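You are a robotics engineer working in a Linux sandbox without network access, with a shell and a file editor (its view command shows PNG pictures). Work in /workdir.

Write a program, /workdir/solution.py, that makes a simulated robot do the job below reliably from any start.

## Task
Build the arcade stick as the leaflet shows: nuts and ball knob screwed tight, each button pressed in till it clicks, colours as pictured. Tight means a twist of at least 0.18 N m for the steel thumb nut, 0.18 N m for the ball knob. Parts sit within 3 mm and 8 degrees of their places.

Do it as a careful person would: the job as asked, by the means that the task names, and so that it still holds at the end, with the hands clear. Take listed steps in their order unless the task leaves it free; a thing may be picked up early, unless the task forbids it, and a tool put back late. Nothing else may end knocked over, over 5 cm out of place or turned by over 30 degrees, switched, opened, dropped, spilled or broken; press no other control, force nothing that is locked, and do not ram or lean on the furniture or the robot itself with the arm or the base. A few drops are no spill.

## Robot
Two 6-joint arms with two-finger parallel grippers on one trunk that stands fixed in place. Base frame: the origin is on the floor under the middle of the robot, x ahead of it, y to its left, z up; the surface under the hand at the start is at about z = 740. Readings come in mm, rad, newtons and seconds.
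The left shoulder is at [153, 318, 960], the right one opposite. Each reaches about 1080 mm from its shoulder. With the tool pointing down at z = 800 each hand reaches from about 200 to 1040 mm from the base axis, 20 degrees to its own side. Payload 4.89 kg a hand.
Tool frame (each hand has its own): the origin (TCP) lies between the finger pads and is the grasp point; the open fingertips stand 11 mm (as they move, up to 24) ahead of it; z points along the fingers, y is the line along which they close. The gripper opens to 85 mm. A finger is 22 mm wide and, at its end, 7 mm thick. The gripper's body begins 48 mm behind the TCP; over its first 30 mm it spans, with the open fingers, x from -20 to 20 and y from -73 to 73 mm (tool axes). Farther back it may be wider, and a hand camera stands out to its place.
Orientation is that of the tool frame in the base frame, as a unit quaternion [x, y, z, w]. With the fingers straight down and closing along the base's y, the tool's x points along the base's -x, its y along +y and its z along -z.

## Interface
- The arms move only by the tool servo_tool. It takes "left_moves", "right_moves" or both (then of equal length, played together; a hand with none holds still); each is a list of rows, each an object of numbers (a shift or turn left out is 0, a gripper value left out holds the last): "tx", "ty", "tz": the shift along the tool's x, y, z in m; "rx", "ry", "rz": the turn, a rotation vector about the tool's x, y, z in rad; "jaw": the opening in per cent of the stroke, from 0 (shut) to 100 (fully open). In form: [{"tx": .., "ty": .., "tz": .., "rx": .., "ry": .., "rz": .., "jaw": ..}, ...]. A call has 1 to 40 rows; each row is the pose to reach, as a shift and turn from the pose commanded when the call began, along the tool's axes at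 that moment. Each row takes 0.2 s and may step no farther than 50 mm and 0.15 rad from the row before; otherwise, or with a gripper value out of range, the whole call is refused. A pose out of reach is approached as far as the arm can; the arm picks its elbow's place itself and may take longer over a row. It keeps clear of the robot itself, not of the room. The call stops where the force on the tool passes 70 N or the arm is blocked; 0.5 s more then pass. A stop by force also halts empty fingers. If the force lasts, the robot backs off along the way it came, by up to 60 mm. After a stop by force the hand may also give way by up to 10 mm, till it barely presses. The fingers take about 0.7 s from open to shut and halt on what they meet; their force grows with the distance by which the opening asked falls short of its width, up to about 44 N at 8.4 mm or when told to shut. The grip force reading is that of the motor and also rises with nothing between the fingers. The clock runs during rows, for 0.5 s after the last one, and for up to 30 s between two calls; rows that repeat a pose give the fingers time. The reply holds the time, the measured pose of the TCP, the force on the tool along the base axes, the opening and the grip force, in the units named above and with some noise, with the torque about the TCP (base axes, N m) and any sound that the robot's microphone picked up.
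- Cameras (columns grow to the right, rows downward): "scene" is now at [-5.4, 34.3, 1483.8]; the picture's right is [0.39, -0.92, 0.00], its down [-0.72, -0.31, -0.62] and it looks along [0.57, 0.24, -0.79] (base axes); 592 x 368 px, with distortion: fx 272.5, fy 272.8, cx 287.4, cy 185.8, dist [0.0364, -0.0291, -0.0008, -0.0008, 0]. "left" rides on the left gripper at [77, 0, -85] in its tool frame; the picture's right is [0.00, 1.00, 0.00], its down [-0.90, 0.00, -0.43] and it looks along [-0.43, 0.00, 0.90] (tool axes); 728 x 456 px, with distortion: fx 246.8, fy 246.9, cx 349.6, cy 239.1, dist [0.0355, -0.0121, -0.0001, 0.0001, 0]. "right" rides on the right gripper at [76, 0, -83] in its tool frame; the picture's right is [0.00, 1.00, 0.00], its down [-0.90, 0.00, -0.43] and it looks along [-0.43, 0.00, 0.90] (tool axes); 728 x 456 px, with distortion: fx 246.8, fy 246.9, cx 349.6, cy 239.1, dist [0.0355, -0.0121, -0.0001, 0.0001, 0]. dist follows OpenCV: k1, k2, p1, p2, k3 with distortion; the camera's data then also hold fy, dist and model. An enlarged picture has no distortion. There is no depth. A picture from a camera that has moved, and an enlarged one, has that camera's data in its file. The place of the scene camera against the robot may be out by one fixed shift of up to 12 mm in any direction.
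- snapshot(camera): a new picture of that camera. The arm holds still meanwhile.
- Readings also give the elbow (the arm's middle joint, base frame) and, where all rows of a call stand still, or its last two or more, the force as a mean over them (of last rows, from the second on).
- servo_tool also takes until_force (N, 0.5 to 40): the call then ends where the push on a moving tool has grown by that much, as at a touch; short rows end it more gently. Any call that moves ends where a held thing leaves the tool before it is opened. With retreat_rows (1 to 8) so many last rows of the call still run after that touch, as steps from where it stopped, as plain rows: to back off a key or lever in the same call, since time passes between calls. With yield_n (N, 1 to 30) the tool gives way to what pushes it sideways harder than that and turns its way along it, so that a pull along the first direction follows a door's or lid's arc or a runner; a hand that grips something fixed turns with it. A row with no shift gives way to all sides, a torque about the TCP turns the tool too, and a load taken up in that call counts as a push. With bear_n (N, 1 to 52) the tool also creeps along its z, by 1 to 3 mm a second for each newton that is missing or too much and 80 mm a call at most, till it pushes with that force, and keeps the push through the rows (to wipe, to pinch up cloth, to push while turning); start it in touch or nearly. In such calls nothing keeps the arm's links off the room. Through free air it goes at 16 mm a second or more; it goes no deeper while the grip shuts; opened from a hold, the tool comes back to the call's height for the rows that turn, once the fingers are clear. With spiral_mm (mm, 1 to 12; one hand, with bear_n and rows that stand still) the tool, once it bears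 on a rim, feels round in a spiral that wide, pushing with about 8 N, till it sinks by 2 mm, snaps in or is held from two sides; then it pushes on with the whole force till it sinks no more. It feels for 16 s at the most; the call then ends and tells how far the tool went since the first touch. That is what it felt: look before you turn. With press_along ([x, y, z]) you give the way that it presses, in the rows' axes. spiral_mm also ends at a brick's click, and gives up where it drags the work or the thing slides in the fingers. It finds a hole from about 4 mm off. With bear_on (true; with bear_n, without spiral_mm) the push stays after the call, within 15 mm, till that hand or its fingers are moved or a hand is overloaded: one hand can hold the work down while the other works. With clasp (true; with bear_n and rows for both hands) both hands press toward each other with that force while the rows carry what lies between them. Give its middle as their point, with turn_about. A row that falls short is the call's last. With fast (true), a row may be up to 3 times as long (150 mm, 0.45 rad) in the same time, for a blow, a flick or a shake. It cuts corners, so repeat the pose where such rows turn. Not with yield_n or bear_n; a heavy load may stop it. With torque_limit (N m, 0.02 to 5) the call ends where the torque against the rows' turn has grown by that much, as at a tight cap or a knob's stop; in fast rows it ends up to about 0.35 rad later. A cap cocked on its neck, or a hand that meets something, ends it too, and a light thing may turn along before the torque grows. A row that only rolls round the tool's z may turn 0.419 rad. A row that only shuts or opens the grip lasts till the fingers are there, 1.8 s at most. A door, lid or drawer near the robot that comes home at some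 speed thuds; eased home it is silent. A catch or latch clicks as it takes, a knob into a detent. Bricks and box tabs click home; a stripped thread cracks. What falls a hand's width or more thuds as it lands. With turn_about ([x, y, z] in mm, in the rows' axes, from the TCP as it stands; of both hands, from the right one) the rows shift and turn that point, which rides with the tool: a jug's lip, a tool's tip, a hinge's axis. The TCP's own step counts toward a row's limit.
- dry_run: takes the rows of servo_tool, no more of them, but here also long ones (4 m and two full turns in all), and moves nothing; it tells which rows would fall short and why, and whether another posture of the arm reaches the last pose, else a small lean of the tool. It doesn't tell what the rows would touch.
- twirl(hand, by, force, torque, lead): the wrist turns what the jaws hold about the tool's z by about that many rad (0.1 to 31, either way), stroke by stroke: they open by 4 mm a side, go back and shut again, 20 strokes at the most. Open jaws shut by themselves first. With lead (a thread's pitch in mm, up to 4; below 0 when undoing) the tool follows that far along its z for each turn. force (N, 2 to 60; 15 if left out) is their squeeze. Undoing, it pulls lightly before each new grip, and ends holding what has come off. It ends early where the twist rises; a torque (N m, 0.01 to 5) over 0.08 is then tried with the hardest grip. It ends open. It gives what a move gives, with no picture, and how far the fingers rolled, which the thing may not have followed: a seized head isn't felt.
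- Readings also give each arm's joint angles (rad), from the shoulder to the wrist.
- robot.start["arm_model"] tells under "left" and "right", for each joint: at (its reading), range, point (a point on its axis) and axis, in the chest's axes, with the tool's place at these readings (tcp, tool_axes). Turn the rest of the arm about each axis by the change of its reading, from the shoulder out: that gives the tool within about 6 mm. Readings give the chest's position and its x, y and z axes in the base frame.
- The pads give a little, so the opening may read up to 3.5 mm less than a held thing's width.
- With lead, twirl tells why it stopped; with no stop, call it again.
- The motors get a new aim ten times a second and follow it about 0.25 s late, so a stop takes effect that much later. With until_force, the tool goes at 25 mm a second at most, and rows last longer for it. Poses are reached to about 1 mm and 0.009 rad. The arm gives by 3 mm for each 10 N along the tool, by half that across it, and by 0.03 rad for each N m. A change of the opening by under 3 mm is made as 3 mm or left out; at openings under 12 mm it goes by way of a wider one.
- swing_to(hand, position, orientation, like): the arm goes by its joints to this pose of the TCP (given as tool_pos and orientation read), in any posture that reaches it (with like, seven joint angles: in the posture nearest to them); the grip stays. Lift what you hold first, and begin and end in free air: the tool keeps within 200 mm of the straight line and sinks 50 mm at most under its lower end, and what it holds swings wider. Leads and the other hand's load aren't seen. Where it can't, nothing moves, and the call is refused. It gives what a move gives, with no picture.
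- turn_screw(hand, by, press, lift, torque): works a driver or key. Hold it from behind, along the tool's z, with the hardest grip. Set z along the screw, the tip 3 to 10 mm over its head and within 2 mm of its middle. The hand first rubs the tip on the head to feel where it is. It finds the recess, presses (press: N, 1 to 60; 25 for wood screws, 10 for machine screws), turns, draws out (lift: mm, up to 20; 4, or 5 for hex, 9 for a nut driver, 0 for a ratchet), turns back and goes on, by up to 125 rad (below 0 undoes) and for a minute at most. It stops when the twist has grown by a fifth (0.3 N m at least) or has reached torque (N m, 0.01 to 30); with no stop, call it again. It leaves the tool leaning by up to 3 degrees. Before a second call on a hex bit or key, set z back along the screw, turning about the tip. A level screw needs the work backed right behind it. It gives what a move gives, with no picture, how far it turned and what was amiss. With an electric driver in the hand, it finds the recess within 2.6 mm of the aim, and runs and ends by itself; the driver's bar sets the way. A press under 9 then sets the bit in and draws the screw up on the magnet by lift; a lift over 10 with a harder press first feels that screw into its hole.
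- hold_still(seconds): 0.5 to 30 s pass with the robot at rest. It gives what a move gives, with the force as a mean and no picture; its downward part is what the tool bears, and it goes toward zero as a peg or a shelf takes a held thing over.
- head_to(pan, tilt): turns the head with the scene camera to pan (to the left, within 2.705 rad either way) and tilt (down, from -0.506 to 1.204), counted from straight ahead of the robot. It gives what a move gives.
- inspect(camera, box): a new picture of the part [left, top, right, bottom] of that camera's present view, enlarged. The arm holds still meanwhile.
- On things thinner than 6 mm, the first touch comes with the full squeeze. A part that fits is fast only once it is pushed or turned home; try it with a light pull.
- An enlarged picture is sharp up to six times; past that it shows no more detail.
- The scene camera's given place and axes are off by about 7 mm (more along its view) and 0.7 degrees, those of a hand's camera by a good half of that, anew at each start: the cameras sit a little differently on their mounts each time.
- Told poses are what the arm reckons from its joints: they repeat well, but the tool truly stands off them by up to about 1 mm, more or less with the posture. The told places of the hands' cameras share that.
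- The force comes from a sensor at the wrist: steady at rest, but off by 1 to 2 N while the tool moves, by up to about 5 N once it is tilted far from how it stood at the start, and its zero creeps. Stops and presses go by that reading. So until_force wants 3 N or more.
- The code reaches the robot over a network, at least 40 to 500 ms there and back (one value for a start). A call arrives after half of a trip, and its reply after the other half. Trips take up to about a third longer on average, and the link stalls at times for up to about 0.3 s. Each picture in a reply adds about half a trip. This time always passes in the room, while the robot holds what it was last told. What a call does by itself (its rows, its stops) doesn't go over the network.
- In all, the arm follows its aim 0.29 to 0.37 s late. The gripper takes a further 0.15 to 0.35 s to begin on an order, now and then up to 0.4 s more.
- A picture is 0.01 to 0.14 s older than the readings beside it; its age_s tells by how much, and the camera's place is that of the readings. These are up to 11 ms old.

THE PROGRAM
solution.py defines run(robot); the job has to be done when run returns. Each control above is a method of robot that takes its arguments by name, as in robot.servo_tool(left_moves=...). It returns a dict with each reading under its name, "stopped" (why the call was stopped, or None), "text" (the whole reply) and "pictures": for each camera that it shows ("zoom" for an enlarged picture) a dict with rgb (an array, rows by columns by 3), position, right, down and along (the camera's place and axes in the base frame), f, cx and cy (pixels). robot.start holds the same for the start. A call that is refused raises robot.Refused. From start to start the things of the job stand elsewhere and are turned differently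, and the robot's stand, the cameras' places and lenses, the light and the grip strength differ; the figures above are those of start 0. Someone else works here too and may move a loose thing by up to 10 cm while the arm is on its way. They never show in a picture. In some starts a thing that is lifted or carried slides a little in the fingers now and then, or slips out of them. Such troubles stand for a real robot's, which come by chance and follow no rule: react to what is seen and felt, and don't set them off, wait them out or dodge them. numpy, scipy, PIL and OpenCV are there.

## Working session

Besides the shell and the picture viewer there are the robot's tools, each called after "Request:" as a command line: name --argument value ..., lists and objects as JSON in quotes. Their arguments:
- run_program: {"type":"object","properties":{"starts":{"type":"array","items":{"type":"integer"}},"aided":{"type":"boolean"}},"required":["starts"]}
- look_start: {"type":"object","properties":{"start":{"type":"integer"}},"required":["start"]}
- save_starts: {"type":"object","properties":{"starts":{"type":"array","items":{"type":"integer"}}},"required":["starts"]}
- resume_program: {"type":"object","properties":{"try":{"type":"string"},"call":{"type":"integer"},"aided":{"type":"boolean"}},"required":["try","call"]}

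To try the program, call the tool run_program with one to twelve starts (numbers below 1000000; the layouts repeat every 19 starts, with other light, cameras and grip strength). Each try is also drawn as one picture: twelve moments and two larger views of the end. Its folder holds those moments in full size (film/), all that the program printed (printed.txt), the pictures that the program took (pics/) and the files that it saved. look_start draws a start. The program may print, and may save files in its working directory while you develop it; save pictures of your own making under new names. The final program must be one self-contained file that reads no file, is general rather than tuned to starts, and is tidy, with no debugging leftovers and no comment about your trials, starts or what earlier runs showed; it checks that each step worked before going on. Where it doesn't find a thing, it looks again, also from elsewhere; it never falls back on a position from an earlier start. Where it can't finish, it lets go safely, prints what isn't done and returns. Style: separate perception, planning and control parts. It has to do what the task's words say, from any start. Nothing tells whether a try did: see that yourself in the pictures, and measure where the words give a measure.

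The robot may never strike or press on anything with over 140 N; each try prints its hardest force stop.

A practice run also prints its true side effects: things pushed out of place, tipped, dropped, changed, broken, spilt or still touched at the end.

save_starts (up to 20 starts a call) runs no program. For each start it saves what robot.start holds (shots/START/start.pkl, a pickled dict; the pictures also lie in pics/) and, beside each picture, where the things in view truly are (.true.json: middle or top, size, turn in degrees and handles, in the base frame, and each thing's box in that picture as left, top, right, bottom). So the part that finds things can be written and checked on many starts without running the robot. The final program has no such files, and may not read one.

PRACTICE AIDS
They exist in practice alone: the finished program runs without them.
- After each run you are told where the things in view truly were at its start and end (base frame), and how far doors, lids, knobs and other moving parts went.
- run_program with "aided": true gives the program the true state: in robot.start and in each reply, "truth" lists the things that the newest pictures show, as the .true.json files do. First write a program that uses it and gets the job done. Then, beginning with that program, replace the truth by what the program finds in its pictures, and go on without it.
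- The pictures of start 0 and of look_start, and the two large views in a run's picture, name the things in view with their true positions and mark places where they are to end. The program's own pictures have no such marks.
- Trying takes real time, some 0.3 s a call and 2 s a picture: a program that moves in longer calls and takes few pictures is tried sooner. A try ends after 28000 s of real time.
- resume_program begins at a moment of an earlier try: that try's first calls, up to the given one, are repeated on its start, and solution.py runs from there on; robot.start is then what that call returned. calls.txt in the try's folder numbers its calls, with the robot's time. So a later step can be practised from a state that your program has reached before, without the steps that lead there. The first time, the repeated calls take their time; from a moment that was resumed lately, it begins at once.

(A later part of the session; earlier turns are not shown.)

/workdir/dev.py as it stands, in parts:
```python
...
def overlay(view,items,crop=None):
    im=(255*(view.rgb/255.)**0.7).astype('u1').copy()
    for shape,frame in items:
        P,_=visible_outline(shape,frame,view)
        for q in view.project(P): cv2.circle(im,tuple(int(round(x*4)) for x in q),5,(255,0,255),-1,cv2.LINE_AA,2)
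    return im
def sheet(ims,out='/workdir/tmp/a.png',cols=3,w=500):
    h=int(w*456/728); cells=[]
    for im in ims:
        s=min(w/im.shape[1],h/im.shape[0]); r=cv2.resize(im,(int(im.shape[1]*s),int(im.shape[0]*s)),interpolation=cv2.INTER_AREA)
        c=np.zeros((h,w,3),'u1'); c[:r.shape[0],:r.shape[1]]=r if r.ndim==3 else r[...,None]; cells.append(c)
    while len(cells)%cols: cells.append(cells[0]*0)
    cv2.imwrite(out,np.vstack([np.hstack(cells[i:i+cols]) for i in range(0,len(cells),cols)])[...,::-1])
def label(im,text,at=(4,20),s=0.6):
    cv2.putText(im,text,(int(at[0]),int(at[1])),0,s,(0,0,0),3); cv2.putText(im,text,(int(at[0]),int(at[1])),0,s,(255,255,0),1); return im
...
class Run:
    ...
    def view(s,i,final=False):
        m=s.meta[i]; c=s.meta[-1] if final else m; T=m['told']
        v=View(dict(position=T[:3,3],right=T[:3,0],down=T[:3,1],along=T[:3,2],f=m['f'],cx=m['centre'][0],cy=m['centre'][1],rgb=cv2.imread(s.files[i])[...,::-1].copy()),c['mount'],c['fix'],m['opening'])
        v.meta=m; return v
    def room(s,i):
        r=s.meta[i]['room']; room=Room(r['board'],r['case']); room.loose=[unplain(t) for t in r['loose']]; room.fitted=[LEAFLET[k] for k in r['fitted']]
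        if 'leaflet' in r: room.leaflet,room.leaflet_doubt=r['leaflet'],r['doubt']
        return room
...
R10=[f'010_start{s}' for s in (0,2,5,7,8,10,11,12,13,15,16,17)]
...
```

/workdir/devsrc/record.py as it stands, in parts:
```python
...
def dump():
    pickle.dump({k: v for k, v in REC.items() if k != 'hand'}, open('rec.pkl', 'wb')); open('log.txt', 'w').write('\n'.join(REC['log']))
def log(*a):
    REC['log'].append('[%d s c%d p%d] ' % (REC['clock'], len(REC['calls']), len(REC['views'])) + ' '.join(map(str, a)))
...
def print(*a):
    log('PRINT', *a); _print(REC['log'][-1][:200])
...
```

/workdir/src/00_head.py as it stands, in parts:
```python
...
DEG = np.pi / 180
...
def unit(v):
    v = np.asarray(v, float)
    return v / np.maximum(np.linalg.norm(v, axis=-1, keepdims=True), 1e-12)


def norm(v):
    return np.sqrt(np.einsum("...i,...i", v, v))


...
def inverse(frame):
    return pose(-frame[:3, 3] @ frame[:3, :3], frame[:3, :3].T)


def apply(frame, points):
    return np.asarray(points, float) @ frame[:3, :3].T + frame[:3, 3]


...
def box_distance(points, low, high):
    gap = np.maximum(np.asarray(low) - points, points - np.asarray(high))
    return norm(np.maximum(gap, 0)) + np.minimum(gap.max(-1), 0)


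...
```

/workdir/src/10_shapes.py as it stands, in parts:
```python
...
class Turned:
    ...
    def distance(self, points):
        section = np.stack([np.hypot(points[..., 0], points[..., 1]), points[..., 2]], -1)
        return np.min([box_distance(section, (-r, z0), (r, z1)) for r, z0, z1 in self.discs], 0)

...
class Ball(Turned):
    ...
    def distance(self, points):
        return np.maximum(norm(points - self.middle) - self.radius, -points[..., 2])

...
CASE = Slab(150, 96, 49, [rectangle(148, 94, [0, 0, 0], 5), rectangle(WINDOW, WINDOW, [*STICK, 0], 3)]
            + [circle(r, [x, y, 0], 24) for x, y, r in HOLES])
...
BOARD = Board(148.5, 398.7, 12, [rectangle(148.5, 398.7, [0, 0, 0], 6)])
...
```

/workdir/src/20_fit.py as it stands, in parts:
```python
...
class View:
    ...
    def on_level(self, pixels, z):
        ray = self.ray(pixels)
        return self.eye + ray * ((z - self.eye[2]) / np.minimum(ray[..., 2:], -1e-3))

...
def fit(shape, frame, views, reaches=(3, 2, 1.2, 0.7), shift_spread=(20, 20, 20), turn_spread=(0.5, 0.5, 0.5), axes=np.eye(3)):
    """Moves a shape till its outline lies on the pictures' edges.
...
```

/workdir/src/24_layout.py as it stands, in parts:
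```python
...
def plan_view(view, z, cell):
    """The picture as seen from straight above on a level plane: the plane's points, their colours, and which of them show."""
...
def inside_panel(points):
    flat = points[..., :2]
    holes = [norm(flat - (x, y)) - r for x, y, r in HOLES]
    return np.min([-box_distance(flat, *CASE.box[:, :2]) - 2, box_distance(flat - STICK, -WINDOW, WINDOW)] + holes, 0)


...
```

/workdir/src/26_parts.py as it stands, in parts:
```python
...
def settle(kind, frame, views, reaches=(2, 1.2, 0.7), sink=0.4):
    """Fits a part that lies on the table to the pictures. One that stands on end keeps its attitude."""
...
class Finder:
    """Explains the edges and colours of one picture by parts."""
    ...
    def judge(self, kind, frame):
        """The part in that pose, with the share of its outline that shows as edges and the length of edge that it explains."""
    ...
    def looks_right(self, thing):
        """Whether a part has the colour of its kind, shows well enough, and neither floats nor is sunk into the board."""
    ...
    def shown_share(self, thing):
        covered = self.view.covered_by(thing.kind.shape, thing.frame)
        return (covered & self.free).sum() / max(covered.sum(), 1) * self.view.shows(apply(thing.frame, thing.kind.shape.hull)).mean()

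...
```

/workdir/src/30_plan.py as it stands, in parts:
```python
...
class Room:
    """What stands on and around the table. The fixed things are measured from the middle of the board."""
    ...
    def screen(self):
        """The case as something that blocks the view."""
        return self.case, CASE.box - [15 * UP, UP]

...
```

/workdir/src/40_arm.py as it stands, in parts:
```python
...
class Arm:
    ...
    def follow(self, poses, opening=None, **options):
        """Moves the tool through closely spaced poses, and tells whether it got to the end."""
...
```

```bash
cd /workdir && sed -n '2,75p' runs/012_start10/log.txt | grep -v "locate\|recover\|track_case" | cut -c1-220 | head -58
```

```text
[67 s c36 p17] ===== 0 lever unit
[72 s c38 p18] examine (<lever unit [806.4 894.5 769.7] t0 s0.76 tr0.00> [-0.  0.  1.])  -> (. (<lever unit [806.2 895.  769.7] t0 s0.85 tr0.83> <thumb nut [925.  837.8 759.4] t0 s0.82 tr0.77>))  
[72 s c38 p18] pick ([806.  855.5 950.9] <lever unit [806.2 895.  769.7] t0 s0.85 tr0.83> <place lever unit -92.00 -5.00>)  -> <grip w9.8 o26 lean0 c0.1 putNone>  
[74 s c40 p19] second_look (<lever unit [806.2 895.  769.7] t0 s0.85 tr0.83> .)  -> <lever unit [806.4 894.9 769. ] t0 s0.83 tr0.83>  
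[74 s c40 p19] pick ([806.8 894.9 852.2] <lever unit [806.4 894.9 769. ] t0 s0.83 tr0.83> <place lever unit -92.00 -5.00>)  -> <grip w9.8 o26 lean0 c0.0 putNone>  
[80 s c42 p19] feel ([806.4 894.9 801.2] 5)  -> 1.00 at [805.7 895.1 800.5] F[-0.6  0.9  0.4] w26.5 q-2.28   
[82 s c43 p19] set_opening (4.80)  -> None at [805.9 894.8 800.8] F[-0.1  1.1  0.6] w8.8 q-2.28   
[93 s c48 p20] fit_in_fingers (<lever unit [ 0.  -0.  31.8] t180 s0.00 tr0.00> .)  -> <lever unit [ 0.4  0.  31.8] t180 s0.65 tr0.00>  
[102 s c53 p21] feel ([556.3 523.2 827.6] 10) {'step': 1.5} -> 0.47 at [556.5 522.8 827.5] F[ 1.2 -0.5  0.3] w8.8 q2.09   
[104 s c54 p21] set_opening (15.80)  -> None at [556.5 522.8 827.5] F[ 0.5 -0.1  2. ] w16.0 q2.09   
[104 s c54 p21] set_in (<place lever unit -92.00 -5.00>)  -> <place lever unit -92.00 -5.00>  
[105 s c55 p21] ===== 1 thumb nut
[108 s c57 p22] examine (<thumb nut [893.4 601.4 759.3] t0 s0.87 tr0.00> [-0.  0.  1.])  -> (. (<thumb nut [893.3 601.1 759.3] t0 s0.83 tr0.84>))  
[108 s c57 p22] pick ([854.2 626.6 892.3] <thumb nut [893.3 601.1 759.3] t0 s0.83 tr0.84> <place thumb nut -92.00 -51.00>)  -> <grip w25.5 o42 lean0 c0.1 putNone>  
[110 s c59 p23] second_look (<thumb nut [893.3 601.1 759.3] t0 s0.83 tr0.84> .)  -> <thumb nut [893.1 601.2 759.5] t0 s0.76 tr0.84>  
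[110 s c59 p23] pick ([893.3 601.6 831.2] <thumb nut [893.1 601.2 759.5] t0 s0.76 tr0.84> <place thumb nut -92.00 -51.00>)  -> <grip w25.5 o42 lean0 c0.0 putNone>  
[116 s c61 p23] feel ([893.1 601.2 781. ] 5)  -> 0.75 at [892.4 601.1 781.3] F[0.1 0.2 0.1] w41.5 q2.24   
[118 s c62 p23] set_opening (20.50)  -> None at [892.4 601.1 781. ] F[0.2 0.4 0.1] w26.0 q2.24   
[123 s c65 p24] fit_in_fingers (<thumb nut [ 0.6 -0.  21.5] t180 s0.00 tr0.00> .)  -> <thumb nut [ 1.1 -0.1 21.5] t180 s0.55 tr0.00>  
[128 s c68 p25] feel ([521.6 492.3 825.2] 10) {'step': 1.5} -> 6.39 at [521.7 492.3 831.6] F[-0.8  0.4  2.5] w26.0 q2.41 stopped in row 12 (left hand): the force on the tool changed by as much as was asked; the   
[129 s c69 p25] set_opening (31.50)  -> None at [521.2 493.4 831.6] F[-0.3  0.5  1.3] w32.0 q2.41   
[129 s c69 p25] set_in (<place thumb nut -92.00 -51.00>)  -> <place thumb nut -92.00 -51.00>  
[201 s c73 p25] twirl (31 0.30)  -> (3.31 False) at [522.6 492.1 830.4] F[-0.2  0.4  1.5] w38.5 q-2.63  fingers rolled: 20.769 strokes: 7 
[267 s c75 p25] twirl (31 0.30)  -> (2.50 False) at [522.5 492.1 826.9] F[-0.4 -0.3  0.6] w38.5 q-2.63  fingers rolled: 15.708 strokes: 6 
[292 s c77 p25] twirl (31 0.30)  -> (0.22 True) at [522.3 492.3 826.7] F[-0.2  0.9  0.9] w38.5 q-0.99 the twist at the wrist rose to the torque asked for fingers rolled: 1.379 strokes: 3 
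[295 s c79 p25] set_opening (0)  -> None at [521.3 492.4 851.5] F[-0.3 -0.2  1. ] w0.0 q-0.99   
[297 s c80 p25] feel ([521.8 492.3 840.3] 4) {'step': 3} -> 0.60 at [521.3 492.7 840.4] F[0.4 0.4 0.6] w0.0 q-0.99   
[299 s c81 p25] feel ([522.2 492.2 831.3] 4) {'step': 1} -> 4.30 at [522.3 492.2 835.6] F[-0.2  0.   1.6] w0.0 q-0.99 stopped in row 9 (left hand): the force on the tool changed by as much as was asked; the c  
[299 s c81 p25] touch (<place thumb nut -92.00 -51.00>)  -> 0.29  
[300 s c82 p25] ===== 2 thumb nut
[304 s c84 p26] examine (<thumb nut [925.  837.8 759.4] t0 s0.82 tr0.00> [-0.  0.  1.])  -> (. (<thumb nut [926.5 837.4 761.3] t16 s0.90 tr0.79>))  
[304 s c84 p26] pick ([926.8 777.3 887. ] <thumb nut [926.5 837.4 761.3] t16 s0.90 tr0.79> <place thumb nut -92.00 41.00>)  -> <grip w25.5 o42 lean16 c0.3 putNone>  
[309 s c86 p27] second_look (<thumb nut [926.5 837.4 761.3] t16 s0.90 tr0.79> .)  -> <thumb nut [925.5 837.2 759. ] t0 s0.55 tr0.79>  
[309 s c86 p27] pick ([907.8 833.2 831.3] <thumb nut [925.5 837.2 759. ] t0 s0.55 tr0.79> <place thumb nut -92.00 41.00>)  -> <grip w25.5 o42 lean15 c0.5 put0>  
[315 s c88 p27] feel ([923.7 836.1 782.5] 5)  -> 1.02 at [923.7 835.8 781.5] F[0.  0.5 1. ] w42.0 q-0.06   
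[317 s c89 p27] set_opening (20.50)  -> None at [923.6 835.9 781.8] F[-0.2  0.6  1.2] w25.5 q-0.06   
[324 s c92 p27] feel ([563.3 822.5 775.2] 4)  -> 1.01 at [563.6 823.5 775.3] F[-0.3  0.4  1.1] w25.5 q-0.11   
[327 s c93 p27] feel ([563.3 822.5 766.2] 3) {'step': 1.0} -> 3.88 at [563.9 823.  770. ] F[ 0.1 -0.1  1.2] w25.5 q-0.10 stopped in row 10 (left hand): the force on the tool changed by as much as was asked; the   
[328 s c94 p27] set_opening (39.50)  -> None at [563.9 823.  770. ] F[ 0.  -0.3  0.4] w39.5 q-0.10   
[329 s c95 p27] put_down (0)  -> None  
[331 s c97 p28] examine (<thumb nut [565.6 824.6 747.2] t0 s0.00 tr0.00> [-0.  0.  1.])  -> (. (<thumb nut [564.9 824.8 747.3] t0 s0.79 tr0.80>))  
[331 s c97 p28] pick ([597.8 857.7 880.5] <thumb nut [564.9 824.8 747.3] t0 s0.79 tr0.80> <place thumb nut -92.00 41.00>)  -> <grip w25.5 o42 lean0 c0.1 putNone>  
[333 s c99 p29] second_look (<thumb nut [564.9 824.8 747.3] t0 s0.79 tr0.80> .)  -> <thumb nut [564.9 824.8 747.2] t0 s0.77 tr0.80>  
[333 s c99 p29] pick ([564.8 824.8 818.9] <thumb nut [564.9 824.8 747.2] t0 s0.77 tr0.80> <place thumb nut -92.00 41.00>)  -> <grip w25.5 o42 lean0 c0.0 putNone>  
[338 s c101 p29] feel ([564.9 824.8 768.8] 5)  -> 0.30 at [564.9 825.1 768.9] F[0.6 0.2 0.4] w41.5 q-0.10   
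[340 s c102 p29] set_opening (20.50)  -> None at [564.9 825.1 768.8] F[0.1 0.  1.1] w25.2 q-0.09   
[341 s c103 p29]     stopped in row 2 (left hand): the held thing left the tool; the commanded pose is now the measured one
[341 s c103 p29] PRINT thumb nut: stopped in row 2 (left hand): the held thing left the tool; the commanded pose is now the measured one
[343 s c104 p29] set_opening (39.50)  -> None at [564.7 824.2 846.8] F[-0.1  0.5  0.8] w39.5 q-0.09   
[344 s c106 p30] examine (<thumb nut [564.6 823.9 747.4] t0 s0.00 tr0.00> [-0.  0.  1.])  -> (. ())  
[349 s c108 p31] examine (<blue button [615.7 140.  759.3] t51 s0.72 tr0.00> [-0.  0.  1.])  -> (. (<red button [612.3 240.2 754.5] t0 s0.85 tr0.87> <green button [676.7 241.6 766.4] t0 s0.83 tr0.84> <yellow button [625.
[395 s c136 p45] survey ((-200 -500) (200 480) [-0.  -0.3  0.9])  -> None lever0 thumb1 shaft1 dust 1 ball 1 white3 blue 2 red b2 yello2 green2 somet0 cpu 10.6
[399 s c138 p46] examine (<thumb nut [657.5 919.4 747.4] t0 s0.83 tr0.00> [-0.  -0.3  0.9])  -> (. (<thumb nut [658.  921.3 747.4] t0 s0.69 tr0.70>))  
[399 s c138 p46] pick ([703.6 870.8 871.4] <thumb nut [658.  921.3 747.4] t0 s0.69 tr0.70> <place thumb nut -92.00 41.00>)  -> <grip w25.5 o42 lean0 c0.1 putNone>  
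[401 s c140 p47] second_look (<thumb nut [658.  921.3 747.4] t0 s0.69 tr0.70> .)  -> <thumb nut [659.1 923.3 746.7] t180 s0.72 tr0.70>  
[401 s c140 p47] pick ([658.5 921.5 819.1] <thumb nut [659.1 923.3 746.7] t180 s0.72 tr0.70> <place thumb nut -92.00 41.00>) RAISED Trouble('the thumb nut lies where the fingers cannot take it')
[401 s c140 p47] PRINT thumb nut: the thumb nut lies where the fingers cannot take it
[406 s c142 p48] examine (<thumb nut [659.1 923.3 746.7] t180 s0.72 tr0.00> [-0.  0.  1.])  -> (. (<thumb nut [658.7 923.3 747.3] t180 s0.80 tr0.70>))  
```

```bash
cd /workdir && grep -h -B7 -A14 "left the tool; the" runs/012_start0/log.txt runs/012_start12/log.txt | grep -v "locate\|PRINT" | cut -c1-220 | head -52; echo; grep -h "fit_in_fingers" runs/012_start*/log.txt | awk '{print}' | sed 's/.*fit_in_fingers //' | cut -c1-150 | sort | awk 'NR%4==0' | head -40
```

```text
[485 s c115 p29] examine (<shaft sleeve [746.7 716.6 766.6] t0 s0.91 tr0.00> [-0.  0.  1.])  -> (. (<shaft sleeve [747.2 716.7 766.7] t0 s0.86 tr0.86>))  cpu 1.2
[485 s c115 p29] pick ([787.2 690.2 900.3] <shaft sleeve [747.2 716.7 766.7] t0 s0.86 tr0.86> <place shaft sleeve -92.00 -5.00>)  -> <grip w14.7 o31 lean0 c0.1 putNone>  
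[487 s c117 p30] second_look (<shaft sleeve [747.2 716.7 766.7] t0 s0.86 tr0.86> .)  -> <shaft sleeve [747.1 716.7 766.3] t0 s0.86 tr0.86>  
[487 s c117 p30] pick ([746.9 717.3 840.1] <shaft sleeve [747.1 716.7 766.3] t0 s0.86 tr0.86> <place shaft sleeve -92.00 -5.00>)  -> <grip w14.7 o31 lean0 c0.0 putNone>  
[492 s c119 p30] feel ([747.1 716.7 789.9] 5)  -> 0.62 at [747.4 717.3 789.9] F[-0.1  0.   0.3] w31.1 q-1.11   
[494 s c120 p30] set_opening (9.70)  -> None at [747.5 717.3 789.8] F[-0.2  0.3  0.4] w14.8 q-1.11   
[497 s c122 p30]     stopped in row 8 (left hand): the held thing left the tool; the commanded pose is now the measured one
[497 s c122 p30] set_in (<place shaft sleeve -92.00 -5.00>) RAISED Trouble('stopped in row 8 (left hand): the held thing left the tool; the commanded pose is now the measured one')
[499 s c123 p30] set_opening (28.70)  -> None at [580.7 589.8 877.6] F[-0.2  0.3  0.5] w29.1 q-1.89   
[499 s c123 p30] recover ()  -> None  
[500 s c125 p31] examine (<shaft sleeve [581.1 590.  766.6] t0 s0.00 tr0.00> [-0.  0.  1.])  -> (. (<dust washer [607.  668.6 765.3] t0 s0.95 tr0.98> <shaft sleeve [655.5 625.9 759. ] t88 s0.86 tr0.79>))  
[502 s c127 p32] examine (<shaft sleeve [655.5 625.9 759. ] t88 s0.86 tr0.00> [-0.  0.  1.])  -> (. (<dust washer [607.9 669.2 765.5] t0 s0.87 tr0.89> <shaft sleeve [656.1 626.3 758.8] t90 s0.93 tr0.87>))  
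[502 s c127 p32] pick ([666.6 580.1 892.3] <shaft sleeve [656.1 626.3 758.8] t90 s0.93 tr0.87> <place shaft sleeve -92.00 -5.00>)  -> <grip w14.7 o31 lean30 c4.4 put0>  
[513 s c131 p33] second_look (<shaft sleeve [656.1 626.3 758.8] t90 s0.93 tr0.87> .)  -> <shaft sleeve [656.2 626.3 758.1] t89 s0.92 tr0.87>  
[513 s c131 p33] pick ([697.7 621.3 822.2] <shaft sleeve [656.2 626.3 758.1] t89 s0.92 tr0.87> <place shaft sleeve -92.00 -5.00>)  -> <grip w14.7 o31 lean29 c4.1 put0>  
[520 s c134 p33] feel ([673.2 624.1 779.3] 5)  -> 1.16 at [672.5 624.5 780.1] F[ 0.7  0.7 -0.6] w31.1 q2.64   
[521 s c135 p33] set_opening (9.70)  -> None at [672.6 624.6 780.1] F[ 0.7  0.6 -0.2] w14.8 q2.64   
[529 s c138 p33] feel ([690.4 647.8 788.4] 4)  -> 0.26 at [690.4 648.1 788.4] F[-1.6  0.2  0.2] w14.8 q1.38   
[531 s c139 p33] feel ([690.4 647.8 779.4] 3) {'step': 1.0} -> 4.07 at [690.3 648.  783.5] F[-1.4  0.4  0.6] w14.8 q1.36 stopped in row 7 (left hand): the force on the tool changed by as much as was asked; the c  
[532 s c140 p33] set_opening (28.70)  -> None at [690.3 648.  783.5] F[-1.7  0.4  0.3] w29.1 q1.36   
[533 s c141 p33] put_down (0)  -> None  
--
[1165 s c368 p74] examine (<green button [958.   26.  754.5] t0 s0.84 tr0.00> [-0.  0.  1.])  -> (. (<green button [958.   26.4 754.6] t0 s0.91 tr0.92>))  
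[1165 s c368 p74] pick ([948.   91.9 880. ] <green button [958.   26.4 754.6] t0 s0.91 tr0.92> <place green button -8.00 -42.00>)  -> <grip w33.2 o49 lean30 c1.0 put0>  
[1171 s c370 p75] second_look (<green button [958.   26.4 754.6] t0 s0.91 tr0.92> .)  -> <green button [957.9  26.4 753.9] t0 s0.82 tr0.92>  
[1171 s c370 p75] pick ([925.3  26.7 818.4] <green button [957.9  26.4 753.9] t0 s0.82 tr0.92> <place green button -8.00 -42.00>)  -> <grip w33.2 o49 lean30 c0.8 put0>  
[1177 s c372 p75] feel ([949.8  26.4 774.8] 5)  -> 0.56 at [949.5  26.6 775.3] F[-1.1 -0.2  0.1] w49.6 q0.28   
[1178 s c373 p75] set_opening (28.20)  -> None at [949.6  26.7 775.1] F[ 0.3 -0.5  1.4] w33.3 q0.28   
[1181 s c375 p75]     stopped in row 1 (left hand): the held thing left the tool; the commanded pose is now the measured one
[1181 s c375 p75] put_down (0) RAISED Trouble('stopped in row 1 (left hand): the held thing left the tool; the commanded pose is now the measured one')
[1183 s c376 p75] set_opening (47.20)  -> None at [938.6  28.  852.9] F[0.  0.4 1. ] w47.7 q0.27   
[1183 s c376 p75] recover ()  -> None  
[1186 s c378 p76] examine (<green button [946.8  27.7 754.5] t0 s0.00 tr0.00> [-0.  0.  1.])  -> (. (<green button [989.6  26.7 755.5] t84 s0.91 tr0.84>))  
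[1190 s c380 p77] examine (<green button [989.6  26.7 755.5] t84 s0.91 tr0.00> [-0.  0.  1.])  -> (. (<green button [989.9  26.8 755.6] t83 s0.75 tr0.71>))  
[1190 s c380 p77] pick ([938.   67.6 880.2] <green button [989.9  26.8 755.6] t83 s0.75 tr0.71> <place green button -8.00 -42.00>)  -> <grip w33.2 o49 lean37 c1.4 put84>  
[1197 s c383 p78] second_look (<green button [989.9  26.8 755.6] t83 s0.75 tr0.71> .)  -> <green button [990.1  26.6 755.2] t83 s0.74 tr0.71>  
[1197 s c383 p78] pick ([957.9  26.  810. ] <green button [990.1  26.6 755.2] t83 s0.74 tr0.71> <place green button -8.00 -42.00>)  -> <grip w33.2 o49 lean37 c1.2 put84>  
[1203 s c385 p78] feel ([987.2  26.5 769. ] 5)  -> 0.51 at [987.7  26.5 769. ] F[-0.1  0.3  0.4] w49.6 q0.29   
[1205 s c386 p78] set_opening (28.20)  -> None at [987.7  26.3 769.1] F[-0.1  0.   0.8] w33.3 q0.29   
[1213 s c389 p78] feel ([527.9  85.  774.6] 4)  -> 1.19 at [528.8  85.1 773.9] F[-0.7  0.9  0.9] w33.3 q0.42   
[1216 s c390 p78] feel ([527.9  85.  765.6] 3) {'step': 1.0} -> 3.38 at [527.7  85.  769. ] F[0. 0. 1.] w33.3 q0.42 stopped in row 9 (left hand): the force on the tool changed by as much as was asked; the c  
[1218 s c391 p78] set_opening (47.20)  -> None at [527.7  85.  769. ] F[-0.2  0.3  0.9] w46.7 q0.42   
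[1219 s c392 p78] put_down (84)  -> None  

(<ball knob [ 0.3  0.  15.1] t180 s0.00 tr0.00> .)  -> <ball knob [ 1.3 -0.1 14.7] t169 s0.97 tr0.00>  
(<ball knob [-0.3 -0.  15.3] t180 s0.00 tr0.00> .)  -> <ball knob [-0.6  0.1 15. ] t180 s0.91 tr0.00>  
(<blue button [-0.1  0.  22.9] t180 s0.00 tr0.00> .)  -> <blue button [ 0.6  0.1 23.7] t180 s0.80 tr0.00>  
(<dust washer [ 0.2 -0.  18.8] t180 s0.00 tr0.00> .)  -> <dust washer [ 0.6 -0.1 19.2] t180 s0.84 tr0.00>  
(<dust washer [-0.2  0.  18.8] t180 s0.00 tr0.00> .)  -> <dust washer [-0.4  0.1 18.8] t179 s0.86 tr0.00>  
(<green button [ 0.2  0.  23.5] t180 s0.00 tr0.00> .)  -> <green button [ 0.1 -0.1 23.7] t180 s0.83 tr0.00>  
(<green button [ 0.3 -0.  23.4] t180 s0.00 tr0.00> .)  -> <green button [ 0.8 -0.1 23.5] t180 s0.79 tr0.00>  
(<green button [-0.3  0.  23.7] t180 s0.00 tr0.00> .)  -> <green button [-0.5 -0.1 23.7] t179 s0.76 tr0.00>  
(<lever unit [-0.1  0.  32.5] t180 s0.00 tr0.00> .)  -> <lever unit [ 0.3 -0.1 31.9] t179 s0.72 tr0.00>  
(<lever unit [-0.7  0.  31.6] t180 s0.00 tr0.00> .)  -> <lever unit [-0.2  0.  31.6] t179 s0.65 tr0.00>  
(<red button [ 0.1 -0.  23.5] t180 s0.00 tr0.00> .)  -> <red button [-0.1  0.  24.7] t179 s0.77 tr0.00>  
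(<red button [-0.2  0.  23.1] t180 s0.00 tr0.00> .)  -> <red button [-0. -0. 23.] t179 s0.79 tr0.00>  
(<shaft sleeve [ 0.6 -0.  23.1] t180 s0.00 tr0.00> .)  -> <shaft sleeve [ 0.4  0.1 23.4] t180 s0.83 tr0.00>  
(<shaft sleeve [-0.3 -0.  24.2] t180 s0.00 tr0.00> .)  -> <shaft sleeve [-0.1  0.1 24.1] t179 s0.85 tr0.00>  
(<thumb nut [ 0.1 -0.  21.9] t180 s0.00 tr0.00> .)  -> <thumb nut [ 1.1  0.3 21.1] t179 s0.63 tr0.00>  
(<thumb nut [ 0.6 -0.  21.5] t180 s0.00 tr0.00> .)  -> <thumb nut [ 1.1 -0.1 21.5] t180 s0.55 tr0.00>  
(<thumb nut [-0.1 -0.  21.5] t180 s0.00 tr0.00> .)  -> <thumb nut [ 1.9  0.  19.8] t178 s0.63 tr0.00>  
(<thumb nut [-0.4 -0.  21.8] t180 s0.00 tr0.00> .)  -> <thumb nut [ 0.1  0.2 22.6] t179 s0.59 tr0.00>  
(<white button [ 0.2 -0.  23.3] t180 s0.00 tr0.00> .)  -> <white button [ 0.2 -0.1 23.4] t179 s0.67 tr0.00>  
(<white button [ 0.7 -0.  23.5] t180 s0.00 tr0.00> .)  -> <white button [ 1.   0.  24.6] t180 s0.70 tr0.00>  
(<white button [-0.1 -0.  23.3] t180 s0.00 tr0.00> .)  -> <white button [-0.3  0.  24. ] t180 s0.78 tr0.00>  
(<white button [-0.5  0.  23.4] t180 s0.00 tr0.00> .)  -> <white button [ 0.1  0.1 23.6] t179 s0.81 tr0.00>  
(<yellow button [ 0.5  0.  23.3] t180 s0.00 tr0.00> .)  -> <yellow button [ 0.1  0.1 23.5] t180 s0.86 tr0.00>  
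(<yellow button [-0.1 -0.  22.9] t180 s0.00 tr0.00> .)  -> <yellow button [ 0.1 -0.1 23.1] t180 s0.76 tr0.00>  
```

```bash
cd /workdir && for s in 0 1 5 7 12; do echo "## $s"; grep -B4 "second_look.*RAISED" runs/012_start$s/log.txt | grep -v "locate\|recover\|PRINT" | cut -c1-200 | head -4; done
cat > tmp/v2.py <<'E'
exec(open('/workdir/dev.py').read())
ims=[]
for s,p in ((0,57),(1,84),(7,77),(12,94),(5,58),(7,89)):
    r=Run(f'012_start{s}'); i=p-1; room=r.room(i); v2=r.view(i); v1=r.view(i-1)
    for v in (v1,v2): v.screens=[room.screen()]
    c=v2.on_level(v2.size/2,756); t=min(room.loose,key=lambda t:norm(t.middle-c))
    f1,f2=Finder(v1,room),Finder(v2,room)
    fr=settle(t.kind, fit(t.kind.shape, t.frame, [v1,v2], (5, 3), (5, 5, 0.3), (1e-3, 1e-3, 1e-3)), [v1,v2])
    ver=[f.judge(t.kind,fr) for f in (f1,f2)]
    print(s,t.kind.name,t.middle,round(t.tilt/DEG),[round(x.score,2) for x in ver],f1.looks_right(ver[0]),'shown',round(f2.shown_share(ver[0]),2),'elev',unit(v2.eye-t.middle)[2].round(2),v2.eye)
    im=overlay(v2,[(t.kind.shape,fr)]); im[~f2.free]//=2; ims.append(label(im,str(s)))
sheet(ims,cols=3,w=480)
E
python3 tmp/v2.py
```

```text
## 0
[901 s c273 p55] put_down (84)  -> None  
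[903 s c275 p56] examine (<white button [386.5 -47.9 752.6] t84 s0.00 tr0.00> [-0.  0.  1.])  -> (. (<shaft sleeve [ 311.7 -180.7  748. ] t85 s0.56 tr0.47> <white button [388.1 -50.  752.8] t86 s0.61 
[903 s c275 p56] pick ([433.  -48.  885.5] <white button [388.1 -50.  752.8] t86 s0.61 tr0.57> <place white button 119.00 66.00>)  -> <grip w27.2 o43 lean41 c1.9 put0>  
[906 s c277 p57] second_look (<white button [388.1 -50.  752.8] t86 s0.61 tr0.57> .) RAISED Trouble('the white button is not as it was seen')
## 1
[1240 s c430 p82] ===== 16 blue button
[1243 s c432 p83] examine (<blue button [509.2   5.  755.7] t84 s0.71 tr0.00> [-0.  0.  1.])  -> (. (<blue button [509.2   5.6 755.8] t87 s0.57 tr0.53>))  
[1243 s c432 p83] pick ([549.8  28.1 889.5] <blue button [509.2   5.6 755.8] t87 s0.57 tr0.53> <place blue button 115.00 -36.00>)  -> <grip w33.2 o49 lean42 c1.8 put0>  
[1246 s c434 p84] second_look (<blue button [509.2   5.6 755.8] t87 s0.57 tr0.53> .) RAISED Trouble('the blue button is not as it was seen')
## 5
[926 s c223 p56] ===== 7 white button
[929 s c225 p57] examine (<white button [557.1  24.1 766.5] t0 s0.77 tr0.00> [-0.  0.  1.])  -> (. (<red button [633.5 102.  766.4] t0 s0.94 tr0.96> <red button [474.2  22.5 766.4] t0 s0.88 tr0.90> <y
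[929 s c225 p57] pick ([569.4 -20.7 897.9] <white button [557.7  24.6 766.5] t0 s0.91 tr0.92> <place white button 78.00 66.00>)  -> <grip w27.2 o43 lean0 c0.1 putNone>  
[932 s c227 p58] second_look (<white button [557.7  24.6 766.5] t0 s0.91 tr0.92> .) RAISED Trouble('the white button is not as it was seen')
## 7
[1063 s c396 p75] ===== 15 red button
[1066 s c398 p76] examine (<red button [431.2  68.3 754.5] t180 s0.92 tr0.00> [-0.  0.  1.])  -> (. (<red button [430.6  67.8 754.4] t180 s0.82 tr0.72>))  
[1066 s c398 p76] pick ([442.3  23.8 887. ] <red button [430.6  67.8 754.4] t180 s0.82 tr0.72> <place red button 74.00 -30.00>)  -> <grip w29.400000000000002 o45 lean45 c2.1 put84>  
[1069 s c400 p77] second_look (<red button [430.6  67.8 754.4] t180 s0.82 tr0.72> .) RAISED Trouble('the red button is not as it was seen')
## 12
[1369 s c474 p92] ===== 16 blue button
[1372 s c476 p93] examine (<blue button [619.4  -1.1 755.5] t84 s0.78 tr0.00> [-0.  0.  1.])  -> (. (<blue button [619.2  -1.3 755.6] t85 s0.77 tr0.72>))  
[1372 s c476 p93] pick ([662.9 -13.  889.7] <blue button [619.2  -1.3 755.6] t85 s0.77 tr0.72> <place blue button 115.00 -36.00>)  -> <grip w33.2 o49 lean40 c1.7 put0>  
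[1376 s c478 p94] second_look (<blue button [619.2  -1.3 755.6] t85 s0.77 tr0.72> .) RAISED Trouble('the blue button is not as it was seen')
0 white button [388.13 -50.01 752.83] 86 [0.59, 0.0] True shown 0.38 elev 0.38 [220.19 -41.18 820.94]
1 blue button [509.16   5.62 755.84] 87 [0.55, 0.0] True shown 0.13 elev 0.34 [341.17 -36.29 817.92]
7 red button [430.58  67.79 754.38] 180 [0.82, 0.0] True shown 0.06 elev 0.33 [354.6  214.78 811.69]
12 blue button [619.17  -1.28 755.63] 85 [0.76, 0.0] True shown 0.31 elev 0.36 [463.31  -5.27 816.39]
5 white button [557.69  24.55 766.55] 0 [0.91, 0.0] True shown 1.0 elev 0.9 [539.13  96.69 921.94]
7 red button [419.24  79.27 755.67] 84 [0.62, 0.0] True shown 0.32 elev 0.37 [556.42 169.58 820.7 ]
```

View /workdir/tmp/a.png

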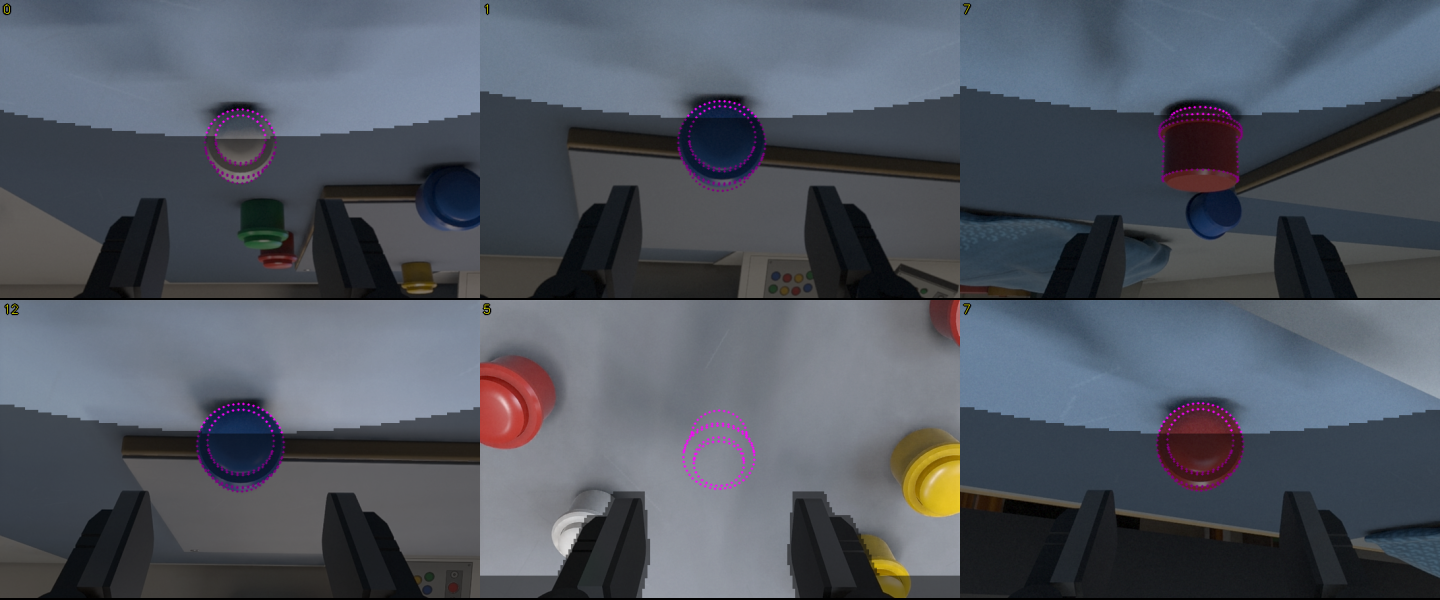

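```bash
cd /workdir
cat > tmp/b1.py <<'E'
exec(open('/workdir/dev.py').read())
import json
names=R10+['011_start1','011_start2','011_start4']+[f'012_start{s}' for s in (0,1,2,3,5,7,8,9,10,11,12)]
WASH={0:(607,669),1:(671,619),2:(621,669),3:(671,669),5:(571,569),6:(721,669),7:(621,669),8:(771,619),9:(721,669),10:(771,719),11:(671,719),12:(771,619)}
out=[]
for n in names:
    r=Run(n); v=r.view(0,False); s=int(n.split('start')[1]); 
    if s in WASH: c=np.array([WASH[s][0]+19.3,WASH[s][1]-275.5,752])
    else: c=r.meta[-1]['room']['board'][:3,3]
    case=r.meta[-1]['room']['case']; out.append((n,c))
    pts,col,shown=plan_view(v,746,4); cue=np.log(col[...,2]/col[...,0]); loc=pts-c
    d=box_distance(loc[...,:2],*BOARD.box[:,:2]); dm=box_distance(loc[...,:2],*Room.MAT); dc=CASE.distance(apply(inverse(case),pts))
    q=lambda m: np.percentile(cue[m&shown],[10,50,90])
    p2,col2,sh2=plan_view(v,800,4); pan=(inside_panel(apply(inverse(case),p2))>8)&sh2
    ref=np.median(np.log(col2[...,2]/col2[...,0])[pan])
    print(n,round(ref,2),'board',q((d<-10)&(dc>40))-ref,'mat',q((d>10)&(dm<-10)&(dc>40)&(loc[...,0]<130))-ref,'out',q((dm>10)&(dm<60))-ref)
pickle.dump(out,open('tmp/boards.pkl','wb'))
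E
python3 tmp/b1.py
```

```text
010_start0 -0.06 board [0.01 0.05 0.09] mat [0.29 0.34 0.41] out [-0.18 -0.11 -0.02]
010_start2 0.01 board [-0.    0.03  0.09] mat [0.29 0.35 0.4 ] out [-0.19 -0.15 -0.08]
010_start5 0.04 board [0.01 0.03 0.08] mat [0.31 0.35 0.41] out [-0.18 -0.13 -0.09]
010_start7 0.11 board [0.03 0.05 0.08] mat [0.33 0.37 0.39] out [-0.16 -0.11 -0.07]
010_start8 -0.12 board [-0.01  0.    0.07] mat [0.28 0.33 0.4 ] out [-0.18 -0.12 -0.04]
010_start10 -0.01 board [0.01 0.05 0.09] mat [0.3  0.36 0.39] out [-0.2  -0.16 -0.06]
010_start11 -0.05 board [-0.01  0.01  0.08] mat [0.27 0.33 0.41] out [-0.21 -0.14 -0.03]
010_start12 -0.03 board [-0.02  0.01  0.09] mat [0.29 0.34 0.41] out [-0.18 -0.09 -0.03]
010_start13 -0.09 board [-0.07 -0.01  0.11] mat [0.27 0.32 0.43] out [-0.28 -0.16 -0.05]
010_start15 0.16 board [0.03 0.07 0.1 ] mat [0.32 0.39 0.42] out [-0.16 -0.11 -0.07]
010_start16 -0.0 board [-0.03 -0.01  0.04] mat [0.27 0.31 0.36] out [-0.21 -0.18 -0.07]
010_start17 0.01 board [0.01 0.05 0.08] mat [0.3  0.34 0.4 ] out [-0.18 -0.15 -0.06]
011_start1 -0.03 board [-0.01  0.03  0.09] mat [0.3  0.34 0.4 ] out [-0.62 -0.18 -0.05]
011_start2 0.01 board [-0.    0.03  0.09] mat [0.31 0.35 0.4 ] out [-0.65 -0.17 -0.05]
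011_start4 -0.04 board [-0.05  0.01  0.07] mat [0.3  0.33 0.37] out [-0.21 -0.12 -0.01]
012_start0 -0.06 board [0.01 0.05 0.09] mat [0.32 0.36 0.41] out [-0.64 -0.15 -0.03]
012_start1 -0.03 board [-0.01  0.03  0.09] mat [0.3  0.34 0.4 ] out [-0.62 -0.18 -0.05]
012_start2 0.01 board [-0.    0.03  0.09] mat [0.31 0.35 0.4 ] out [-0.65 -0.17 -0.05]
012_start3 0.02 board [-0.01  0.02  0.08] mat [0.3  0.34 0.39] out [-0.62 -0.18 -0.04]
012_start5 0.03 board [0.01 0.04 0.09] mat [0.32 0.36 0.41] out [-0.24 -0.12 -0.06]
012_start7 0.11 board [0.03 0.05 0.08] mat [0.33 0.36 0.39] out [-0.64 -0.15 -0.06]
012_start8 -0.12 board [-0.02 -0.    0.07] mat [0.28 0.33 0.41] out [-0.68 -0.21 -0.03]
012_start9 0.05 board [0.01 0.04 0.07] mat [0.31 0.35 0.38] out [-0.59 -0.16 -0.05]
012_start10 -0.01 board [0.01 0.04 0.09] mat [0.3  0.36 0.39] out [-0.69 -0.18  0.3 ]
012_start11 -0.04 board [-0.03  0.01  0.08] mat [0.29 0.34 0.4 ] out [-0.66 -0.2   0.19]
012_start12 -0.03 board [-0.03 -0.    0.08] mat [0.28 0.34 0.41] out [-0.67 -0.18  0.01]
```

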